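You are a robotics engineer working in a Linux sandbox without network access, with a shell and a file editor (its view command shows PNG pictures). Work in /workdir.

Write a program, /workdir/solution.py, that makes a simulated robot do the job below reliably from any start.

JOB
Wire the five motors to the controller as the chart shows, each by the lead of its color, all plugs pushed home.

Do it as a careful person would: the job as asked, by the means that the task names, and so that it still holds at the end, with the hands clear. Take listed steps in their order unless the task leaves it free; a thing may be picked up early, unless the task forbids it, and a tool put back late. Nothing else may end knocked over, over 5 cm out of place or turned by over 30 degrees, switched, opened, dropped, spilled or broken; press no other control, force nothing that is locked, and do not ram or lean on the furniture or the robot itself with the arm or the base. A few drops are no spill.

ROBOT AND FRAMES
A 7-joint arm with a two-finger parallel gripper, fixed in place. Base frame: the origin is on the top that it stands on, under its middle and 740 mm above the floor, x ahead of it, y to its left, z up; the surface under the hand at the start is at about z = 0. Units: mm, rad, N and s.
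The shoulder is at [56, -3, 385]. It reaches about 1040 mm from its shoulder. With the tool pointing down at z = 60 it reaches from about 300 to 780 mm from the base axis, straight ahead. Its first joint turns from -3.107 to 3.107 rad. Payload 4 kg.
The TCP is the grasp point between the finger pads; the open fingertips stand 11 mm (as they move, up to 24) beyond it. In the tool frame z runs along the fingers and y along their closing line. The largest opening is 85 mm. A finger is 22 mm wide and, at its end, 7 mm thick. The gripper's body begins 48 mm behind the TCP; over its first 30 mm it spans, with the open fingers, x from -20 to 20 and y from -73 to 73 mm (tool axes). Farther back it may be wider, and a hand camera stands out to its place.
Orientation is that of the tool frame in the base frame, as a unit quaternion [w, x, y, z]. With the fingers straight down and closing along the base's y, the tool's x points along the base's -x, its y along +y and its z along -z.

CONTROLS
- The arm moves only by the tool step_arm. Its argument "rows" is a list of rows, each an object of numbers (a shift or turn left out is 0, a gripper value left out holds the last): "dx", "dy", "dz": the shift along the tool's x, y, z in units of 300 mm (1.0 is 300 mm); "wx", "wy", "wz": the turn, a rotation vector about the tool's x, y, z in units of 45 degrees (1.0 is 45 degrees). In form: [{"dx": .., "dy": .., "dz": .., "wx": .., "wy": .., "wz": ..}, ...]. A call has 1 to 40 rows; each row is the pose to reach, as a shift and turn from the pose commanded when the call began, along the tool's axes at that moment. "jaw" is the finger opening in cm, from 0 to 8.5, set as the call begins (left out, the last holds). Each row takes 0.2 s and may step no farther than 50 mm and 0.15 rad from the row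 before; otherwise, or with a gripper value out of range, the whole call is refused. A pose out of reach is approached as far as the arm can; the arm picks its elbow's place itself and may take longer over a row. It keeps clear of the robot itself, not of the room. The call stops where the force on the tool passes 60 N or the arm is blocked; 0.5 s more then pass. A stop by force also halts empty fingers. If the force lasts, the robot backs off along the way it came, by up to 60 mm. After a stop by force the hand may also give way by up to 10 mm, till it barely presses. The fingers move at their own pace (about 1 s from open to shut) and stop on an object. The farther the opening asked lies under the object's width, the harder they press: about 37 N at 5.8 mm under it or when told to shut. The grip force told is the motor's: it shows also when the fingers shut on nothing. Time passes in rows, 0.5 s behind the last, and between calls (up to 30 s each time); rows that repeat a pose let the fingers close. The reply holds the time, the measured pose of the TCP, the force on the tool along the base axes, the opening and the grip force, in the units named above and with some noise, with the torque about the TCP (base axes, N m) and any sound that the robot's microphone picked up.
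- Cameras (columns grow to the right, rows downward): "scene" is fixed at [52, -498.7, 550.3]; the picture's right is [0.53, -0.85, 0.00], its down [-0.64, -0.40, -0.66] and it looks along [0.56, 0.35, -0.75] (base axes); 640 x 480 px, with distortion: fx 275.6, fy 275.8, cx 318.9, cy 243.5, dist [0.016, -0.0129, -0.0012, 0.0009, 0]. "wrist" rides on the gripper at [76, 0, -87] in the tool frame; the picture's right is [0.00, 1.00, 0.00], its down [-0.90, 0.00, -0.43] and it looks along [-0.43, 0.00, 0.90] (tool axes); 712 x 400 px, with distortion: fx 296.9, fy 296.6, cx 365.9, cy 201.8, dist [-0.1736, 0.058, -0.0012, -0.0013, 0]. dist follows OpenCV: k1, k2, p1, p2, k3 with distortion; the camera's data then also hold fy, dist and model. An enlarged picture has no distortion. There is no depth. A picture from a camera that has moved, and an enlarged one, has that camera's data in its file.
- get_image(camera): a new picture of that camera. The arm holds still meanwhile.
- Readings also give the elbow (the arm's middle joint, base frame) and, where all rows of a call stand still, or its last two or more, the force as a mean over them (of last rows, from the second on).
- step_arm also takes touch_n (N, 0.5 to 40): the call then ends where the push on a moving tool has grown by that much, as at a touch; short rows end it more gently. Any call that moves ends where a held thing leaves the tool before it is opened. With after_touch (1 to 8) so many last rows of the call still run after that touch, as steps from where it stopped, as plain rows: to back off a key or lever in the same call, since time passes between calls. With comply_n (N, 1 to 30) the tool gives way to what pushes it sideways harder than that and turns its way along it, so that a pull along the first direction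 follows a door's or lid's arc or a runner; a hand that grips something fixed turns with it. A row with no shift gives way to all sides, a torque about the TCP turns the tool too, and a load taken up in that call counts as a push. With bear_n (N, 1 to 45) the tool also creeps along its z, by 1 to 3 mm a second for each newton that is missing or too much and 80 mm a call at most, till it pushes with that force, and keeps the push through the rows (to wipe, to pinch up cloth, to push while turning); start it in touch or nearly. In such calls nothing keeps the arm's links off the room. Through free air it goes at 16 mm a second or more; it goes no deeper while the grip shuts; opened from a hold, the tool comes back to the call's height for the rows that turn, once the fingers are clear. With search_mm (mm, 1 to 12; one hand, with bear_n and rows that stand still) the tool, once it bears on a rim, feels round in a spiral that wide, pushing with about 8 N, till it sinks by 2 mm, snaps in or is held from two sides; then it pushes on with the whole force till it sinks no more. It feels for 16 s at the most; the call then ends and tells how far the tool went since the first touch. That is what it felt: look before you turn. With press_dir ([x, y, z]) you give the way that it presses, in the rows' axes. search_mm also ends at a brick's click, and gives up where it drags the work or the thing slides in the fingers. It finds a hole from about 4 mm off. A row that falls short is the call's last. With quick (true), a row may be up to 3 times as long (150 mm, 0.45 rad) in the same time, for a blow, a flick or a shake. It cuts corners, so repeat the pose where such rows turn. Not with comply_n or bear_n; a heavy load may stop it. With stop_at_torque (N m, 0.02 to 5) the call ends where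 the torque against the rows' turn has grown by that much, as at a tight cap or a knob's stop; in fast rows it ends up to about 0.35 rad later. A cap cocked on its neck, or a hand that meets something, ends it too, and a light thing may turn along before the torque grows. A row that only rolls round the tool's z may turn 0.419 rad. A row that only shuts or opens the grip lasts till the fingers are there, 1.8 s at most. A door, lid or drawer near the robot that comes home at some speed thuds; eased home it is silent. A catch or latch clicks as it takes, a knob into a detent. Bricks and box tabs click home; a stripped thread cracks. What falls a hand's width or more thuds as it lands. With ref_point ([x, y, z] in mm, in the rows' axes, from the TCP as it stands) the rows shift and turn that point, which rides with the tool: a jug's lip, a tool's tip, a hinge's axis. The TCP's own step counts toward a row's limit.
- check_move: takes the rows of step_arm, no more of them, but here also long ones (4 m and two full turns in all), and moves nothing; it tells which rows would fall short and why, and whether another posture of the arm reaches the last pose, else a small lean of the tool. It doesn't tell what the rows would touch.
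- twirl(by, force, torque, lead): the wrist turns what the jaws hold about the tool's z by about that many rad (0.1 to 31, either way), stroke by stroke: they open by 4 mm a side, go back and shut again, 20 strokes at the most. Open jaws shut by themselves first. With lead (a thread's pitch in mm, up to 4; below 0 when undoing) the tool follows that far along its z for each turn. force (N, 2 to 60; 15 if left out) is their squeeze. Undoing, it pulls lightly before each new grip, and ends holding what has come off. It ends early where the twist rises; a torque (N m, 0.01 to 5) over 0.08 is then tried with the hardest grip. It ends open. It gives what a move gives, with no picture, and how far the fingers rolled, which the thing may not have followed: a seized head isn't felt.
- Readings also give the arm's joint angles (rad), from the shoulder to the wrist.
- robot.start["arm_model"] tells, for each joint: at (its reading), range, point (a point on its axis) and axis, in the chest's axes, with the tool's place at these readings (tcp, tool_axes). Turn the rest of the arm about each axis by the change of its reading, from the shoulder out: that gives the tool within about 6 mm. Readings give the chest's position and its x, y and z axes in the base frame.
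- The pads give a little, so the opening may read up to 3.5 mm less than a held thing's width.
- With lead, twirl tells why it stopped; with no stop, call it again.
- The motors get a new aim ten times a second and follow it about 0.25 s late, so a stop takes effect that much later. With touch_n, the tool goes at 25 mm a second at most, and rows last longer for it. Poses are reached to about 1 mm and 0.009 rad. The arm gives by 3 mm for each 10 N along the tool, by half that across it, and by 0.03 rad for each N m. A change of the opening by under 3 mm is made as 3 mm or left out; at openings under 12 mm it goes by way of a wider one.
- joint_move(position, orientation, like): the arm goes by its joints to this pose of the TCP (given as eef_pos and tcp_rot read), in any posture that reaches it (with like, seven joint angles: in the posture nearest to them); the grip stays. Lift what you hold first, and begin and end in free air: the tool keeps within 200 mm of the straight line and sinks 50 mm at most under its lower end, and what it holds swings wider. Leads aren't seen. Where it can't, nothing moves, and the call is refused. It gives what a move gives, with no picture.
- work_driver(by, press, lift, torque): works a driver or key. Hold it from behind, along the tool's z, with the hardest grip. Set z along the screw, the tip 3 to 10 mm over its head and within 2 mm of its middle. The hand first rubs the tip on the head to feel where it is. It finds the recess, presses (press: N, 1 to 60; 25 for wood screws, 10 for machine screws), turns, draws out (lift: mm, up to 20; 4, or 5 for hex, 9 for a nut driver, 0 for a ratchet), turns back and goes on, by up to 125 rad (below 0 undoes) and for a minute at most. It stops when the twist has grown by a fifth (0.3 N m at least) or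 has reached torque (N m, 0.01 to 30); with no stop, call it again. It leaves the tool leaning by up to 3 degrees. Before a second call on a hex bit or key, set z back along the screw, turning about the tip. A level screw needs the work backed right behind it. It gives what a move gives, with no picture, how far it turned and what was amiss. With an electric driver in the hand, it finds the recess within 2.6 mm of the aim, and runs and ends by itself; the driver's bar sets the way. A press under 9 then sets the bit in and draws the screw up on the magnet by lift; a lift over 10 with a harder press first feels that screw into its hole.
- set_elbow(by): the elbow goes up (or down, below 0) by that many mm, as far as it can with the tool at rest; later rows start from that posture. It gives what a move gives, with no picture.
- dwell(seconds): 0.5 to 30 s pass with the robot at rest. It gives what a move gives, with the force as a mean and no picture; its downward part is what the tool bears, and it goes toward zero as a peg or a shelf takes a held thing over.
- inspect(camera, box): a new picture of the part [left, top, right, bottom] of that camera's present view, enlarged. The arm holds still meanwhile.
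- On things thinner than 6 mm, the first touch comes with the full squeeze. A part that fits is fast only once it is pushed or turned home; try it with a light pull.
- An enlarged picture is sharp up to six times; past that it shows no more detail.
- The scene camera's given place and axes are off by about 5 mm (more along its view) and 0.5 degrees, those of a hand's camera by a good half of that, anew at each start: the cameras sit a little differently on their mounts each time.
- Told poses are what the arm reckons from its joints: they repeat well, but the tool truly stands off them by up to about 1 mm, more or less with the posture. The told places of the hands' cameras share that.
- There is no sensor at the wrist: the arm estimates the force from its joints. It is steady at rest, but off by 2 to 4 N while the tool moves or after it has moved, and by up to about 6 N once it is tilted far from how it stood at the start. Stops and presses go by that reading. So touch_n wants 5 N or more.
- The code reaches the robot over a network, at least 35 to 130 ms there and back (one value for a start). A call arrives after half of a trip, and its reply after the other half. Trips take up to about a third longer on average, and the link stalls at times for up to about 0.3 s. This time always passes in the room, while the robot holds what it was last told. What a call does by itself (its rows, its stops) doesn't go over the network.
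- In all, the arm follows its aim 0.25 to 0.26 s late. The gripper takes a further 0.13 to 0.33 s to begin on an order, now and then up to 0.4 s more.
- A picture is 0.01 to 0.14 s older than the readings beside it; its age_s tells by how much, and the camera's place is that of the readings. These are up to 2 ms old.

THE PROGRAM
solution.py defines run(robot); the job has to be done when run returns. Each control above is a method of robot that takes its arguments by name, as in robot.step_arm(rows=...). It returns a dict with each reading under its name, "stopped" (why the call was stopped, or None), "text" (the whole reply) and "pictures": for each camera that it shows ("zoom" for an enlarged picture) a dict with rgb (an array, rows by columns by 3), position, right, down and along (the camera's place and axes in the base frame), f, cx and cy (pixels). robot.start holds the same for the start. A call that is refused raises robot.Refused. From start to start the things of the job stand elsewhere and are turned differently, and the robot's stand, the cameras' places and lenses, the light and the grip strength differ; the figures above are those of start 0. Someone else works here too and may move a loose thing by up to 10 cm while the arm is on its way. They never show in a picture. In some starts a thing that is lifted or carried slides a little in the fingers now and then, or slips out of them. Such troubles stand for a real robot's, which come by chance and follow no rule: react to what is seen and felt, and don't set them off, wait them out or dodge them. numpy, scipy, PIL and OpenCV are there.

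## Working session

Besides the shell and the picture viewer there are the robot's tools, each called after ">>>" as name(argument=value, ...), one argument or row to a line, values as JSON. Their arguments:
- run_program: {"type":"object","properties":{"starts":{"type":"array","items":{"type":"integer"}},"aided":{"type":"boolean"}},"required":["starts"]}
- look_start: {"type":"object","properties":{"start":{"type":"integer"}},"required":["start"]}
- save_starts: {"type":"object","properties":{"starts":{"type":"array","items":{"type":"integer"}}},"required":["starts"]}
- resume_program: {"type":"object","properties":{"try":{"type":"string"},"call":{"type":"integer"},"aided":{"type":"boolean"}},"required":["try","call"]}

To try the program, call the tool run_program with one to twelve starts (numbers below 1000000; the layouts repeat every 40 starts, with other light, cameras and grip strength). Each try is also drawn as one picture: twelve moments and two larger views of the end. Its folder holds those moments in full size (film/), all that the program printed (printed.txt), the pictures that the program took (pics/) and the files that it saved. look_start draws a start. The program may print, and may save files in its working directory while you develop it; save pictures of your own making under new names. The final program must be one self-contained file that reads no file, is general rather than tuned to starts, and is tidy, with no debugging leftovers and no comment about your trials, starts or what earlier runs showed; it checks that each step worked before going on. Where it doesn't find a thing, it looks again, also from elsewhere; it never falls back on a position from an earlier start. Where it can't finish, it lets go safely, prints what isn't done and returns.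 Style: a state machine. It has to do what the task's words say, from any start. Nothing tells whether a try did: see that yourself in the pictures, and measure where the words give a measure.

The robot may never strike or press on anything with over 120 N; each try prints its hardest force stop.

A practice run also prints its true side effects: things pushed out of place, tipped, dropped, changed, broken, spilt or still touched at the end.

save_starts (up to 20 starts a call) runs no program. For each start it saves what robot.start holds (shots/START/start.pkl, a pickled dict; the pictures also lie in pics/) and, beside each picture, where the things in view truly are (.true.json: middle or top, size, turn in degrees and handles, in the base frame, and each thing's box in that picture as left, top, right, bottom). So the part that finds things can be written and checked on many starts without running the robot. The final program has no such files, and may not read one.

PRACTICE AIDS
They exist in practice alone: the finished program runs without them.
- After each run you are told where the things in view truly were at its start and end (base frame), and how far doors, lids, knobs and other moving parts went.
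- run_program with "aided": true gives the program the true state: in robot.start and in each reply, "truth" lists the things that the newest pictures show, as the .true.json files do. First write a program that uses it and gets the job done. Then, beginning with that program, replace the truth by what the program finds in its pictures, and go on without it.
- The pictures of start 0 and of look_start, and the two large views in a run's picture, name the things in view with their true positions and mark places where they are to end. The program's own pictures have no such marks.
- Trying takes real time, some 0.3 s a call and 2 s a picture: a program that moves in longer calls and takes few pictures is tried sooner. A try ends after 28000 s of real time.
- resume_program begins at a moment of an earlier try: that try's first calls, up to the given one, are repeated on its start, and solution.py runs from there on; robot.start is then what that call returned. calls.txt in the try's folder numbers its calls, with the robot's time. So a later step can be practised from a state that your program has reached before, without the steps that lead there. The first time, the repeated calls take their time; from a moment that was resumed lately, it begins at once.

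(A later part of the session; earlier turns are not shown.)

```bash
cd /workdir && cat src/a_geom.py src/b_colour.py src/c_rig.py
```

```text
import functools
import itertools
import re
from collections import Counter
from dataclasses import dataclass

import cv2
import numpy as np
from scipy.ndimage import gaussian_filter1d, maximum_filter1d
from scipy.optimize import least_squares, linear_sum_assignment
from scipy.spatial.transform import Rotation

UP = np.array([0.0, 0.0, 1.0])


# ---------------------------------------------------------------- geometry

def turn(vector):
    return Rotation.from_rotvec(np.array(vector, float)).as_matrix()


def turn_vector(matrix):
    return Rotation.from_matrix(matrix).as_rotvec()


def unit(vector):
    return vector / np.maximum(np.linalg.norm(vector, axis=-1, keepdims=True), 1e-9)


def level(heading):
    return np.array([np.cos(heading), np.sin(heading), 0.0])


def heading_of(vector):
    return np.arctan2(vector[1], vector[0])


def wrap(angle):
    return (angle + np.pi) % (2 * np.pi) - np.pi


def grid(*axes):
    return np.array(list(itertools.product(*axes)), float)


class Pose:
    """A frame: its origin p and its axes, the columns of R."""

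    def __init__(self, p, R):
        self.p, self.R = np.array(p, float), np.array(R, float)

    def __matmul__(self, other):
        return Pose(self.p + self.R @ other.p, self.R @ other.R)

    def inverse(self):
        return Pose(-self.R.T @ self.p, self.R.T)

    def out(self, points):
        return np.asarray(points, float) @ self.R.T + self.p

    def into(self, points):
        return (np.asarray(points, float) - self.p) @ self.R

    def shifted(self, by):
        return Pose(self.p + by, self.R)

    def turned(self, vector, about):
        return Pose(about + turn(vector) @ (self.p - about), turn(vector) @ self.R)


BASE = Pose(np.zeros(3), np.eye(3))


def hand_axes(heading, lean=0.0, roll=0.0):
    """Tool axes with the fingers down and the camera looking toward heading.

    lean tips the fingers toward heading, roll tips them to its left."""
    ahead = level(heading)
    left = np.cross(UP, ahead)
    return turn(ahead * roll) @ turn(-left * lean) @ np.column_stack([-ahead, left, -UP])


# ---------------------------------------------------------------- pictures

class View:
    """A picture with its camera's pose in a frame; error is the mount's shift and turn in camera axes."""

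    def __init__(self, picture, error=np.zeros(6), frame=BASE):
        self.rgb = picture["rgb"]
        axes = Rotation.from_matrix(np.column_stack([picture[k] for k in ("right", "down", "along")]))
        self.told = frame.inverse() @ Pose(picture["position"], axes.as_matrix())
        self.focal = np.array([picture["f"], picture.get("fy", picture["f"])])
        self.centre = np.array([picture["cx"], picture["cy"]])
        self.dist = np.array(picture.get("dist", np.zeros(5)), float)
        self.size = np.array(self.rgb.shape[1::-1])
        self.maps = {}
        self.correct(error)

    def correct(self, error):
        self.pose = self.told @ Pose(error[:3], turn(error[3:]))

    def project(self, points):
        local = self.pose.into(points)
        depth = np.maximum(local[..., 2], 1.0)
        x, y = local[..., 0] / depth, local[..., 1] / depth
        k1, k2, p1, p2, k3 = self.dist
        r2 = np.minimum(x * x + y * y, 4.0)
        k = 1 + r2 * (k1 + r2 * (k2 + r2 * k3))
        bent = np.stack([x * k + 2 * p1 * x * y + p2 * (r2 + 2 * x * x),
                         y * k + 2 * p2 * x * y + p1 * (r2 + 2 * y * y)], -1)
        return bent * self.focal + self.centre

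    def rays(self, pixels):
        bent = (np.asarray(pixels, float).reshape(-1, 1, 2) - self.centre) / self.focal
        flat = cv2.undistortPointsIter(bent, np.eye(3), self.dist, None, None, (3, 40, 1e-9))[:, 0]
        return unit(np.c_[flat, np.ones(len(flat))] @ self.pose.R.T)

    def at_height(self, pixels, z):
        rays = self.rays(pixels)
        return self.pose.p + rays * (z - self.pose.p[2]) / np.minimum(rays[:, 2:], -1e-3)

    def scale(self, points):
        """Pixels per mm at these points."""
        return self.focal[0] / np.maximum(self.pose.into(points)[..., 2], 1.0)

    def inside(self, pixels, margin=2):
        return ((pixels >= margin) & (pixels < self.size - margin)).all(-1)


def sample(image, pixels):
    """Values of an image at an array of (column, row) places."""
    flat = np.clip(pixels, -9, 9999).astype(np.float32).reshape(-1, 2)
    padded = np.resize(flat, (-(-len(flat) // 1024), 1024, 2))
    values = cv2.remap(image, padded[..., 0], padded[..., 1], cv2.INTER_LINEAR)
    return values.reshape((-1,) + image.shape[2:])[:len(flat)].reshape(pixels.shape[:-1] + image.shape[2:])


def ramp(value, low, high):
    return np.clip((value - low) / (high - low), 0, 1).astype(np.float32)


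# ---------------------------------------------------------------- colours

WOOD = np.array([203.0, 168.0, 122.0])
# hue range in degrees, the saturation from which a pixel counts, and the strong and weak colour channel
LEAD_COLOURS = {"red": (-12, 14, 0.46, 0, 1), "orange": (16, 32, 0.58, 0, 2), "yellow": (32, 68, 0.68, 1, 2),
                "green": (100, 165, 0.33, 1, 0), "blue": (208, 240, 0.38, 2, 0)}


def colour_maps(view, gains):
    """Fill in how much each pixel looks like each lead, the controller, wood and white plastic."""
    smooth = cv2.GaussianBlur(view.rgb.astype(np.float32), (0, 0), 0.7)
    balanced = smooth * gains.astype(np.float32) + 2
    hue, sat, value = cv2.split(cv2.cvtColor(balanced, cv2.COLOR_RGB2HSV))
    hue = np.where(hue > 300, hue - 360, hue)
    lit = ramp(value, 22, 45)
    strength = sat + 0.01 * np.clip(hue - 33, 0, 22) * (hue < 80) + 0.06 * ramp(value, 130, 250)
    # where the red channel is overexposed, orange looks yellowish
    tint = hue - ramp(smooth[..., 0], 243, 253) * np.clip((hue - 22) / 2, 0, 9) * (hue < 80)
    for name, (low, high, least, _, _) in LEAD_COLOURS.items():
        view.maps[name] = (ramp(tint, low - 2, low + 2) * ramp(tint, high + 2, high - 2)
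                           * ramp(strength, least - 0.05, least + 0.05) * lit)
    view.maps["lead"] = np.minimum(sum(view.maps[name] for name in LEAD_COLOURS), 1)
    view.maps["balanced"] = balanced
    r, g, b = cv2.split(np.log(balanced + 4))
    view.maps["teal"] = ramp((g + b) / 2 - r, 0.05, 0.2) * (np.abs(b - g - 0.06) < 0.22) * (value > 24)
    view.maps["wood"] = ramp(sat, 0.2, 0.3) * (np.abs(hue - 34) < 20) * ramp(value, 75, 115)
    view.maps["pale"] = ramp(sat, 0.38, 0.28) * ramp(value, 90, 165)
    view.maps["white"] = ramp(sat, 0.35, 0.22) * ramp(value, 60, 110)
    return view


def white_balance(view, points):
    """Channel gains that give the bare bench at these points its usual tint."""
    pixels = view.project(points)
    colours = sample(view.rgb, pixels[view.inside(pixels)]).astype(float)
    colours = colours[(colours.max(1) < 250) & (colours.min(1) > 50)]
    if len(colours) < 20:
        return np.ones(3)
    gains = np.median(WOOD / colours * (colours[:, 1:2] / WOOD[1]), axis=0)
    return np.clip(gains, 0.8, 1.25)


# ---------------------------------------------------------------- the rig
# Rig frame: x along the rail, y from the controller's face backward, z up from the bench.

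SOCKET_HEIGHT = 34.0
SOCKET_HALF = np.array([6.85, 3.2])
SOCKETS = np.array([[x, 0.0, SOCKET_HEIGHT] for x in (-76, -38, 0, 38, 76)]
                   + [[x, -11.0, SOCKET_HEIGHT] for x in (-210, -145, 145, 210, 275)])
CONTROLLER_TOP = 67.0
MOTORS_X = SOCKETS[5:, 0]
BENCH_PATCH = grid(np.linspace(-220, 280, 40), np.linspace(-140, -40, 8), [0])
SURE_RIG = 3.0
# what is expected where: (colour map, weight, points)
RIG_LOOKS = [
    ("teal", 2.0, np.r_[grid(np.linspace(-92, 92, 9), [30, 52, 74], [CONTROLLER_TOP]),
                        grid([-93, -57, -19, 19, 57, 93], [5, 15], [CONTROLLER_TOP])]),
    ("teal", -1.0, np.r_[grid([-106, 106], [10, 40, 70], [CONTROLLER_TOP]),
                         grid(np.linspace(-92, 92, 6), [88], [CONTROLLER_TOP])]),
    ("pale", 0.4, grid(SOCKETS[:5, 0], [13], [CONTROLLER_TOP])),
    ("pale", 1.0, np.r_[grid(MOTORS_X, [-6], [46]), grid(np.r_[MOTORS_X - 8, MOTORS_X + 8], [-11], [42])]),
    ("pale", -0.5, grid(np.r_[MOTORS_X - 19, MOTORS_X + 19], [-8], [40])),
    ("wood", -0.7, grid(np.r_[MOTORS_X - 13, MOTORS_X + 13], [10, 32], [60])),
    ("teal", -0.7, grid(np.r_[MOTORS_X - 13, MOTORS_X + 13], [10, 32], [60])),
    ("wood", 1.0, grid(np.linspace(-230, 290, 14), [-45, -70], [0]))]


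def flat_pose(x, y, yaw, z=0.0):
    return Pose([x, y, z], turn(UP * yaw))


def placed(places, points):
    """The points of a flat-lying model at each of many (x, y, yaw)."""
    cos, sin = np.cos(places[:, 2:]), np.sin(places[:, 2:])
    x = places[:, :1] + cos * points[:, 0] - sin * points[:, 1]
    y = places[:, 1:2] + sin * points[:, 0] + cos * points[:, 1]
    return np.stack([x, y, np.broadcast_to(points[:, 2], x.shape)], -1)


def match(view, looks, places):
    return sum(weight * sample(view.maps[name], view.project(placed(places, points))).mean(1)
               for name, weight, points in looks)


def climb(view, looks, place, steps):
    """Improve a match by searching ever finer grids of (mm, rad) steps."""
    offsets = grid(*[range(-3, 4)] * 3)
    for shift, angle in steps:
        places = place + offsets * [shift, shift, angle]
        scores = match(view, looks, places)
        place = places[scores.argmax()]
    return scores.max(), place


def find_rig(view):
    """Likely places of the rig as (score, pose), best first."""
    solid = cv2.blur(view.maps["teal"], (5, 5)) > 0.6
    pixels = np.argwhere(solid)[:, ::-1]
    if len(pixels) < 10:
        return []
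    spots = view.at_height(pixels[::max(1, len(pixels) // 2000)], CONTROLLER_TOP)[:, :2]
    cells = np.unique(np.round(spots[np.linalg.norm(spots, axis=1) < 950] / 14), axis=0) * 14
    if not len(cells):
        return []
    yaws = np.radians(np.arange(0, 360, 6))
    places = np.array([[x + 40 * np.sin(a), y - 40 * np.cos(a), a]
                       for x, y in cells[::len(cells) // 600 + 1] for a in yaws])
    scores = match(view, RIG_LOOKS, places)
    found = []
    for _ in range(8):
        start = places[scores.argmax()]
        near = (np.linalg.norm(places[:, :2] - start[:2], axis=1) < 35) & (abs(wrap(places[:, 2] - start[2])) < 0.3)
        scores[near] = -9
        score, place = climb(view, RIG_LOOKS, start, [(4, 0.02), (1.5, 0.007)])
        found.append((score, flat_pose(*place)))
    return sorted(found, key=lambda item: -item[0])


def find_socket(view, rig, socket, reach):
    """Pixel of the middle of a socket's dark mouth, looked for within reach mm, or None."""
    fine = 10
    half_w, half_h = np.round(SOCKET_HALF * fine).astype(int)
    pad = int(reach * fine) + 8
    xs, zs = np.meshgrid(np.arange(-half_w - pad, half_w + pad + 1), np.arange(-half_h - pad, half_h + pad + 1))
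    pixels = view.project(rig.out(socket + np.stack([xs, 0 * xs, zs], -1) / fine))
    grey = cv2.GaussianBlur(sample(view.rgb.astype(np.float32).mean(2), pixels), (0, 0), 1.3)
    seen = cv2.erode(view.inside(pixels).astype(np.uint8), np.ones((9, 9)))

    def sides(image, slack):
        across = cv2.blur(cv2.Sobel(image, -1, 1, 0) * seen, (1, 2 * half_h - 11)) / 8
        upward = cv2.blur(cv2.Sobel(image, -1, 0, 1) * seen, (2 * half_w - 11, 1)) / 8
        return [np.roll(cv2.dilate(sign * slope, np.ones((slack, slack))), -sign * half, axis)
                for slope, half, axis in ((across, half_w, 1), (upward, half_h, 0)) for sign in (-1, 1)]

    score = np.min(sides(np.log(grey + 10), 7), axis=0)[half_h + 8:-half_h - 8, half_w + 8:-half_w - 8]
    score = cv2.GaussianBlur(score, (0, 0), 1.5)
    if score.max() < 0.035:
        return None
    row, col = np.add(np.unravel_index(score.argmax(), score.shape), (half_h + 8, half_w + 8))
    left, right, bottom, top = sides(grey, 1)
    steps = np.arange(-6, 7)
    shifts = []
    for profile in (left[row, col + steps], right[row, col + steps], bottom[row + steps, col], top[row + steps, col]):
        peak = np.maximum(profile - 0.6 * profile.max(), 0) + 1e-9
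        shifts.append(peak @ steps / peak.sum())
    offset = [xs[row, col] + np.mean(shifts[:2]), 0, zs[row, col] + np.mean(shifts[2:])]
    return view.project(rig.out(socket + np.array(offset) / fine))


def calibrate(views, rig):
    """Fit the rig's pose and the camera's mount error to the sockets in these views.

    Returns the rig, the error and how many sightings agree with them."""
    state = np.r_[rig.p[:2], heading_of(rig.R[:, 0]), 0.0, np.zeros(6)]

    def apply(state):
        for view in views:
            view.correct(state[4:])
        return flat_pose(*state[:4])

    def misfit(state):
        rig = apply(state)
        misses = [(view.project(rig.out(socket)) - pixel) / scale for view, socket, pixel, scale in sightings]
        return np.r_[np.ravel(misses), state[3] / 4, state[4:7] / 25, state[7:] / 0.035]

    for reach, slack in ((11, 1.0), (3, 0.3)):
        rig = apply(state)
        sightings = [(view, socket, find_socket(view, rig, socket, reach), view.scale(rig.out(socket)))
                     for view in views for socket in SOCKETS if view.inside(view.project(rig.out(socket)), 20)]
        sightings = [item for item in sightings if item[2] is not None]
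        if len(sightings) < 6:
            return rig, np.zeros(6), 0
        for loss in ("soft_l1", "cauchy"):
            state = least_squares(misfit, state, loss=loss, f_scale=slack,
                                  x_scale=[1, 1, 0.005, 1, 1, 1, 1, 0.005, 0.005, 0.005]).x
    misses = np.linalg.norm(misfit(state)[:-7].reshape(-1, 2), axis=1)
    return apply(state), state[4:], int((misses < 0.6).sum())
```

```bash
cd /workdir && cat src/d_plug.py src/e_arm.py
```

```text
# ---------------------------------------------------------------- plugs
# Plug frame: origin in the middle of the body, x toward the nose, y across its width.

BODY_HALF = np.array([12.0, 9.0, 6.0])
NOSE_TIP = 20.2
# each part is a convex core and the radius by which it is rounded
PLUG_PARTS = {
    "body": (grid([-10.5, 10.5], [-7.35, 7.35], [-4.5, 4.5]), 1.5),
    "boot": (np.array([[x, r * np.cos(a), r * np.sin(a)] for x, r in ((-12, 3.7), (-21, 2.6))
                       for a in np.arange(16) * np.pi / 8]), 0.0),
    "nose": (np.r_[grid([12, 18.7], [-6.25, 6.25], [-2.6, 2.6]), grid([NOSE_TIP], [-5.05, 5.05], [-1.4, 1.4])], 0.0)}
# how far a plug's pose may differ from the guess: mm along and rad about its own axes
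LYING = np.array([5.0, 5.0, 0.5, 0.06, 0.06, 0.3, 0.05])
RESTING = np.array([5.0, 5.0, 5.0, 0.4, 0.25, 0.3, 0.05])
HELD = np.array([1.5, 1.2, 0.6, 0.03, 0.03, 0.02, 0.5])
HELD_ASKEW = np.array([1.5, 1.2, 1.2, 0.03, 0.08, 0.02, 0.5])
SLIPPED = np.array([4.0, 1.5, 4.0, 0.15, 0.3, 0.02, 0.5])
SEATED = np.array([4.0, 2.0, 0.2, 0.02, 0.02, 0.03, 0.05])
ALL_HEADINGS = [flat_pose(0, 0, heading) for heading in np.arange(24) * np.pi / 12]


def hull_of(pixels):
    return cv2.convexHull(pixels.astype(np.float32), returnPoints=False)[:, 0]


def plug_outline(view, pose, front):
    """Points of the plug's visible outline in its own frame, their outward ways, and which are on the nose."""
    eye = pose.into(view.pose.p)
    scale = view.scale(pose.p)
    flat = {name: view.project(pose.out(core)) for name, (core, _) in PLUG_PARTS.items()}
    hulls = {name: hull_of(pixels) for name, pixels in flat.items()}
    outline = []
    for name, (core, radius) in PLUG_PARTS.items():
        hiders = [other for other in PLUG_PARTS if other != name and (name, other, eye[0] < 12) != ("body", "nose", True)]
        for a, b in zip(core[hulls[name]], core[np.roll(hulls[name], -1)]):
            count = int(np.linalg.norm(b - a) / 1.2)
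            way = unit(np.cross(b - a, a - eye))
            way *= np.sign(way @ (a - core.mean(0)))
            for part in (np.arange(count) + 0.5) / max(count, 1):
                point = a + part * (b - a) + radius * way
                pixel = tuple(view.project(pose.out(point)))
                if all(cv2.pointPolygonTest(flat[other][hulls[other]].astype(np.float32), pixel, True)
                       < -(PLUG_PARTS[other][1] + 0.6) * scale for other in hiders):
                    outline.append(np.r_[point, way, name == "nose"])
    outline = np.array([entry for entry in outline if entry[0] < front])
    return outline[:, :3], outline[:, 3:6], outline[:, 6] > 0


def find_edges(view, colour, pixels, normals, on_nose, reach):
    """Where the lead's colour or the white nose ends, within reach pixels along each normal, and how surely."""
    strong, weak = LEAD_COLOURS[colour][3:]
    steps = np.arange(-reach - 4, reach + 4, 0.5)
    strips = sample(view.maps["balanced"], pixels[:, None] + steps[:, None] * normals[:, None])
    drops = gaussian_filter1d(-np.log(strips + 12), 1.5, axis=1, order=1) * 2
    slopes = np.where(on_nose[:, None], np.linalg.norm(drops, axis=2) / 2, drops[..., strong] - drops[..., weak])
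    slopes = np.minimum(slopes, 0.1 + 0.1 * slopes) * np.exp(-0.5 * (steps / reach) ** 2)
    near = np.abs(steps - steps[slopes.argmax(1)][:, None]) < 3.1
    sharp = np.linalg.norm(gaussian_filter1d(strips, 1.2, axis=1, order=1), axis=2) * near
    caps = np.maximum(sharp - 0.6 * sharp.max(1, keepdims=True), 0) + 1e-12
    edges = pixels + normals * (caps @ steps / caps.sum(1))[:, None]
    return edges, ramp(slopes.max(1), 0.015, 0.05) * view.inside(edges, 4)


def fit_plug(views, colour, guess, spread, front=NOSE_TIP + 1):
    """Fit a plug's pose to the edges near a guess, leaving out its outline ahead of x = front.

    Returns the pose and the share of the outline that was found."""
    scale = views[0].scale(guess.p)
    noise = 0.07 + 0.25 / scale
    # the pose's change, the outline's swelling by blur, and that of the flanks, which fingers may shade
    change, spread = np.zeros(8), np.r_[spread[:6], 0.2 / scale, spread[6]]

    def moved(change):
        return guess @ Pose(change[:3], turn(change[3:6]))

    def sighting(view, pose, reach):
        points, ways, on_nose = plug_outline(view, pose, front)
        on_flank = (np.abs(ways[:, 1]) > 0.7) & (np.abs(points[:, 0]) < BODY_HALF[0])
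        pixels = view.project(pose.out(points))
        normals = unit(view.project(pose.out(points + 0.1 * ways)) - pixels)
        edges, weights = find_edges(view, colour, pixels, normals, on_nose, max(reach * scale, 2.0))
        return (view, points, edges, normals), np.array([weights, on_flank, on_nose])

    def misses(change):
        pose = moved(change)
        gaps = [((view.project(pose.out(points)) - edges) * normals).sum(1) for view, points, edges, normals in sights]
        return np.concatenate(gaps) / scale + change[6] + change[7] * on_flank

    for reach in (2.5, 1.6, 1.0, 0.7, 0.7):
        sights, marks = zip(*(sighting(view, moved(change), reach) for view in views))
        weights, on_flank, on_nose = np.hstack(marks)
        doubt = noise + spread[7] * on_flank
        for _ in range(4):
            miss = misses(change)
            trust = weights / doubt / np.sqrt(3 + 3 * (miss / (0.25 * (reach - 0.6) + doubt)) ** 2)
            slope = np.column_stack([(misses(change + step) - miss) / 1e-4 for step in np.eye(8) * 1e-4])
            change -= np.linalg.lstsq(np.r_[slope * trust[:, None], np.diag(1 / spread)],
                                      np.r_[miss * trust, change / spread], rcond=None)[0]
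    found = weights * (np.abs(misses(change)) < 2 * noise + doubt)
    return moved(change), float(np.average(found, weights=1 - 0.6 * on_flank - 0.3 * on_nose))


def plug_shadows(eye, pose, frame, half):
    """Masks of a plug's coloured parts and its nose, cast from the eye on a frame's plane at 1 mm a pixel."""
    eye = frame.into(eye)
    masks = {}
    for name, (core, radius) in PLUG_PARTS.items():
        points = frame.into(pose.out(core + 0.85 * radius * np.sign(core)))
        cast = (eye + (points - eye) * eye[2] / (eye[2] - points[:, 2:]))[:, :2] + half
        masks[name] = np.zeros((2 * half + 1,) * 2, np.uint8)
        cv2.fillConvexPoly(masks[name], np.round((cast[hull_of(cast)]) * 16).astype(np.int32), 1, shift=4)
    coloured = cv2.erode(masks["body"], np.ones((2, 2))) | masks["boot"]
    return coloured, masks["nose"] & ~coloured


def plane_map(view, image, frame, half):
    """An image of the view resampled on a frame's plane at 1 mm a pixel."""
    xs, ys = np.meshgrid(*[np.arange(-half, half + 1)] * 2)
    return sample(image, view.project(frame.out(np.stack([xs, ys, 0 * xs], -1))))


def match_plug(views, colour, frame, postures, reach):
    """The best of some poses, each shifted up to reach mm in a frame's plane, as (score, pose)."""
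    half = 30
    planes = [[plane_map(view, view.maps[name], frame, half + reach) for name in (colour, "lead", "white")]
              for view in views]
    best = (-np.inf, None)
    for posture in postures:
        scores = 0
        for view, (own, lead, white) in zip(views, planes):
            coloured, nose = plug_shadows(view.pose.p, frame @ posture, frame, half)
            ring = cv2.dilate(coloured, np.ones((7, 7))) & ~coloured
            inner, ring, nose = (np.float32(mask / max(mask.sum(), 12)) for mask in (coloured, ring, nose))
            scores += sum(cv2.matchTemplate(image, weights / len(views), cv2.TM_CCORR) for image, weights in (
                (own, 0.6 * inner - 0.7 * ring - 0.1 * nose), (lead, 0.4 * inner), (white, 0.15 * nose)))
        row, column = np.unravel_index(scores.argmax(), scores.shape)
        if scores[row, column] > best[0]:
            best = (float(scores[row, column]), frame @ posture.shifted([column - reach, row - reach, 0]))
    return best


def rolled(pose, angle):
    return pose @ Pose(np.zeros(3), turn([angle, 0, 0]))


def lying_plug(view, colour, spot):
    """A plug lying flat near a spot in a picture from well above, as (score, pose)."""
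    score, pose = match_plug([view], colour, flat_pose(*spot[:2], 0, BODY_HALF[2]), ALL_HEADINGS, 7)
    if score < 0.5:
        return 0.0, pose
    pose, found = fit_plug([view], colour, pose, LYING)
    return score * (0.5 + found / 2), pose


def resting_plug(views, colour, spot):
    """A plug near a spot, at any height and on any side, from several close pictures, as (score, pose)."""
    score, start = max((match_plug(views, colour, flat_pose(*spot[:2], 0, z), ALL_HEADINGS, 14)
                        for z in (6, 12, 19, 27, 36)), key=lambda item: item[0])
    if score < 0.45:
        return 0.0, start
    pose, found = fit_plug(views, colour, start, RESTING)
    if found < 0.85:
        turns = [Pose(np.zeros(3), turn(UP * angle)) for angle in (-0.26, 0, 0.26, np.pi)]
        for roll in (-0.6, 0.6, np.pi / 2):
            _, guess = match_plug(views, colour, start, [rolled(posture, roll) for posture in turns], 5)
            other, share = fit_plug(views, colour, guess, RESTING)
            if share > found + 0.02:
                pose, found = other, share
    return found, pose if pose.R[2, 2] > 0 else rolled(pose, np.pi)


def held_plug(view, colour, guess, spread):
    """The pose of the plug between the fingers and the share of its outline found; it may have slid or tipped."""
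    pose, found = fit_plug([view], colour, guess, spread)
    if found < 0.68:
        for pitch in (0, -0.2, 0.2):
            _, start = match_plug([view], colour, guess, [Pose(np.zeros(3), turn([0, pitch, 0]))], 12)
            other, share = fit_plug([view], colour, start, SLIPPED)
            if share > found + 0.08:
                pose, found = other, share
    return pose, found


def seated_plug(view, colour, seat):
    """By how many mm a plug stands out of its seat, judged by its rear end, or None if none is there."""
    pose, found = max((fit_plug([view], colour, seat @ flat_pose(-gap, 0, 0), SEATED, front=4.0) for gap in (0, 3, 6)),
                      key=lambda item: item[1])
    return -seat.into(pose.p)[0] if found > 0.5 else None


def crossed_share(view, colour, pose):
    """The share of a plug's top that shows the colour of another lead."""
    pixels = view.project(pose.out(grid(range(-10, 11), range(-6, 7), [BODY_HALF[2]])))
    return (sample(view.maps["lead"], pixels) - sample(view.maps[colour], pixels) > 0.7).mean()


def between_pads(grip):
    """A plug's pose in the tool frame as the pads leave it when they close on its body: centred and square."""
    along = unit(grip.R[:, 0] * [1, 0, 1])
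    across = np.array([0, np.copysign(1, grip.R[1, 1]), 0])
    return Pose(grip.p * [1, 0, 1], np.column_stack([along, across, np.cross(along, across)]))


def plug_spots(view, colour):
    """Places on the bench, seen from well above, where the colour covers a patch too wide for a cord."""
    rows, columns = np.nonzero(cv2.erode(view.maps[colour], np.ones((4, 4))) > 0.5)
    if not len(rows):
        return []
    pixels = np.c_[columns, rows][::len(rows) // 2500 + 1]
    spots = view.at_height(pixels, BODY_HALF[2])
    disc = np.array([[x, y, 0] for x, y in grid(*[range(-9, 10, 3)] * 2) if np.hypot(x, y) < 10])
    cover = sample(view.maps[colour], view.project(spots[:, None] + disc)).mean(1) * (-view.rays(pixels)[:, 2] > 0.65)
    found = []
    while cover.max() > 0.5:
        near = np.linalg.norm(spots - spots[cover.argmax()], axis=1)
        found.append(spots[(near < 14) & (cover > 0.8 * cover.max())].mean(0))
        cover[(near < 8) | (np.linalg.norm(spots - found[-1], axis=1) < 17)] = 0
    return found


def cord_points(views, centre):
    """For each colour, the points near a centre that all pictures show on a cord's middle line or a plug."""
    span, heights = np.arange(-76, 77, 1.5), np.arange(-1, 58, 1.5)
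    cells = np.stack(np.meshgrid(centre[0] + span, centre[1] + span, heights, indexing="ij"), -1)
    pixels = [view.project(cells) for view in views]
    hidden = [0.6 * sample(view.maps["lead"], places) * (heights < 9) for view, places in zip(views, pixels)]
    points = {}
    for colour in LEAD_COLOURS:
        shown = [sample(cv2.GaussianBlur(view.maps[colour], (0, 0), view.scale(centre)), places)
                 for view, places in zip(views, pixels)]
        solid = np.sort(shown, axis=0)[1] * np.maximum(shown, hidden).prod(0)
        solid = gaussian_filter1d(solid, 1.5, axis=2, mode="nearest")
        points[colour] = cells[(solid > 0.2) & (solid >= maximum_filter1d(solid, 9, axis=2))]
    return points


# ---------------------------------------------------------------- the arm

WRIST_TO_TCP = 309.5
SHORTEST_REACH, LONGEST_REACH = 252.0, 728.0
LARGEST_TWIST = 2.9


class Arm:
    """Moves the tool and takes pictures; all poses are in self.frame."""

    def __init__(self, robot):
        self.robot = robot
        self.reading = robot.start
        self.frame = BASE
        joints = np.add(robot.start["chest position"], robot.start["arm_model"]["point"])
        self.shoulder_in_base = np.r_[joints[0, :2], joints[1, 2]]
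        self.camera_error = np.zeros(6)
        self.gains = np.ones(3)
        self.heard = set()
        self.wide = View(robot.start["pictures"]["wrist"])
        self.mount = self.pose.inverse() @ self.wide.told

    @property
    def pose(self):
        w, x, y, z = self.reading["tcp_rot"]
        return self.frame.inverse() @ Pose(self.reading["eef_pos"], Rotation.from_quat([x, y, z, w]).as_matrix())

    @property
    def shoulder(self):
        return self.frame.into(self.shoulder_in_base)

    @property
    def force(self):
        return np.array(self.reading["ft_force"]) @ self.frame.R

    @property
    def opening(self):
        return self.reading["grip_width"]

    def call(self, control, **arguments):
        reply = getattr(self.robot, control)(**arguments)
        for sounds in re.findall(r"heard:(.*)", reply["text"]):
            self.heard.update(re.findall(r"\w+", sounds))
        return reply

    def reach(self, pose):
        return np.linalg.norm(pose.p - WRIST_TO_TCP * pose.R[:, 2] - self.shoulder)

    def can_reach(self, pose, margin=0.0):
        return SHORTEST_REACH + margin <= self.reach(pose) <= LONGEST_REACH - margin

    def split(self, pose):
        """The tool's heading, and the tilt that is left when that is taken out."""
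        axis = np.cross(-UP, pose.R[:, 2])
        tilt = unit(axis) * np.arctan2(np.linalg.norm(axis), -pose.R[2, 2])
        return heading_of(-(turn(-tilt) @ pose.R)[:, 0]), tilt

    def bearing(self, pose):
        return heading_of(pose.p - WRIST_TO_TCP * pose.R[:, 2] - self.shoulder)

    def twist(self, pose):
        """About the last joint's angle in this pose, with the elbow up."""
        return wrap(self.split(pose)[0] - self.bearing(pose) - np.pi)

    def turns_directly(self, start, goal):
        """Whether the last joint lets the tool turn the short way between two poses, which spares a cord a twist."""
        swing = wrap(self.split(goal)[0] - self.split(start)[0]) - wrap(self.bearing(goal) - self.bearing(start))
        return abs(self.twist(start) + swing) < np.pi

    def path(self, poses, pace):
        """Small steps through the poses, turning the way that the last joint allows."""
        here = self.pose
        twist = self.reading["joint angles"][6]
        twist += wrap(self.twist(here) - twist)
        steps = []
        for goal in poses:
            (heading, tilt), (goal_heading, goal_tilt) = self.split(here), self.split(goal)
            swing = wrap(goal_heading - heading)
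            change = swing - wrap(self.bearing(goal) - self.bearing(here))
            if abs(twist + change) > np.pi and abs(twist + change) > abs(twist) + 0.05:
                extra = -2 * np.pi * np.sign(twist + change)
                swing, change = swing + extra, change + extra
            twist += change
            angle = abs(swing) + np.linalg.norm(goal_tilt - tilt)
            count = int(np.ceil(max(np.linalg.norm(goal.p - here.p) / pace, angle / min(0.14, pace / 180), 1e-3)))
            for part in np.arange(1, count + 1) / count:
                steps.append(Pose(here.p + part * (goal.p - here.p),
                                  turn(tilt + part * (goal_tilt - tilt)) @ hand_axes(heading + part * swing)))
            here = goal
        return steps

    def run_rows(self, steps, base, **options):
        rows = []
        for step in steps:
            local = base.inverse() @ step
            values = np.r_[local.p / 300, turn_vector(local.R) / (np.pi / 4)]
            rows.append(dict(zip(("dx", "dy", "dz", "wx", "wy", "wz"), map(float, values))))
        self.reading = self.call("step_arm", rows=rows, **options)
        return self.reading["stopped"] is None

    def move(self, *poses, pace=40.0, rest=0, **options):
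        """Go through the poses at pace mm a row; False if the arm was stopped."""
        steps = self.path(poses, pace)
        steps += steps[-1:] * rest
        base = self.pose
        while steps:
            count = 1
            while count < min(len(steps), 40) and np.linalg.norm(turn_vector(base.R.T @ steps[count].R)) < 2.9:
                count += 1
            if not self.run_rows(steps[:count], base, **options):
                return False
            base, steps = steps[count - 1], steps[count:]
        return True

    def is_at(self, pose):
        return np.linalg.norm(self.pose.p - pose.p) < 4 and np.linalg.norm(turn_vector(self.pose.R.T @ pose.R)) < 0.05

    def press(self, goal, way, pivot, schedule):
        """Push toward a pose with each (force, turn about the pivot) until a snap is heard, then ease off.

        The arm gives and bends under the load, so it is aimed ahead by what it gave before. True if it snapped."""
        aim, unloaded = self.pose, self.force
        push, give, bend = 0.0, 0.0, np.zeros(3)
        self.heard.discard("snap")

        def aim_at(target):
            change = aim.inverse() @ target
            count = int(max(np.linalg.norm(change.p) / 3, np.linalg.norm(turn_vector(change.R)) / 0.018, 1))
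            parts = np.arange(1, count + 1) / count
            return self.run_rows([aim @ Pose(part * change.p, turn(part * turn_vector(change.R))) for part in parts], aim)

        for force, rock in schedule:
            wanted, growth = goal.turned(rock, pivot), min(force / max(push, 5), 2.5)
            lead = (self.pose.p - wanted.p) @ way + min(give * growth, give + 16) + 1.5 if give else 3.0
            target = Pose(wanted.p + min(lead, 55) * way, turn(bend * growth) @ wanted.R)
            aim = target if aim_at(target) else self.pose
            push, give, bend = (unloaded - self.force) @ way, (aim.p - self.pose.p) @ way, turn_vector(aim.R @ self.pose.R.T)
            if "snap" in self.heard or self.reading["stopped"] or (self.pose.p - goal.p) @ way > 4:
                break
        aim_at(Pose(aim.p - give * way, goal.R))
        return "snap" in self.heard

    def is_contorted(self):
        """Whether the shoulder has flipped over or the elbow has swung far out to one side."""
        bearing = self.bearing(self.pose) + heading_of(self.frame.R[:, 0])
        return abs(wrap(self.reading["joint angles"][0] - bearing)) > 1.0

    def straighten(self):
        """Take the plain posture, elbow up, for the present pose."""
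        bearing = wrap(self.bearing(self.pose) + heading_of(self.frame.R[:, 0]))
        like = [float(angle) for angle in (bearing, 0.5, 0, 1.3, 0, 1.3, self.twist(self.pose))]
        self.reading = self.call("joint_move", position=self.reading["eef_pos"], orientation=self.reading["tcp_rot"],
                                 like=like)

    def grip(self, opening):
        self.reading = self.call("step_arm", rows=[{}], jaw=opening / 10)

    def camera_view(self, pose):
        """The hand camera's view as it would be with the tool in this pose."""
        self.wide.told = pose @ self.mount
        self.wide.correct(self.camera_error)
        return self.wide

    def look(self, target=None, zoom=1.0):
        """A picture from the hand, enlarged around a point if one is given."""
        if target is None:
            picture = self.call("get_image", camera="wrist")["pictures"]["wrist"]
        else:
            wide = self.camera_view(self.pose)
            half = wide.size / 2 / zoom
            middle = np.clip(wide.project(target), half, wide.size - half)
            box = [int(v) for v in np.r_[middle - half, middle + half]]
            picture = self.call("inspect", camera="wrist", box=box)["pictures"]["zoom"]
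        return colour_maps(View(picture, self.camera_error, self.frame), self.gains)
```

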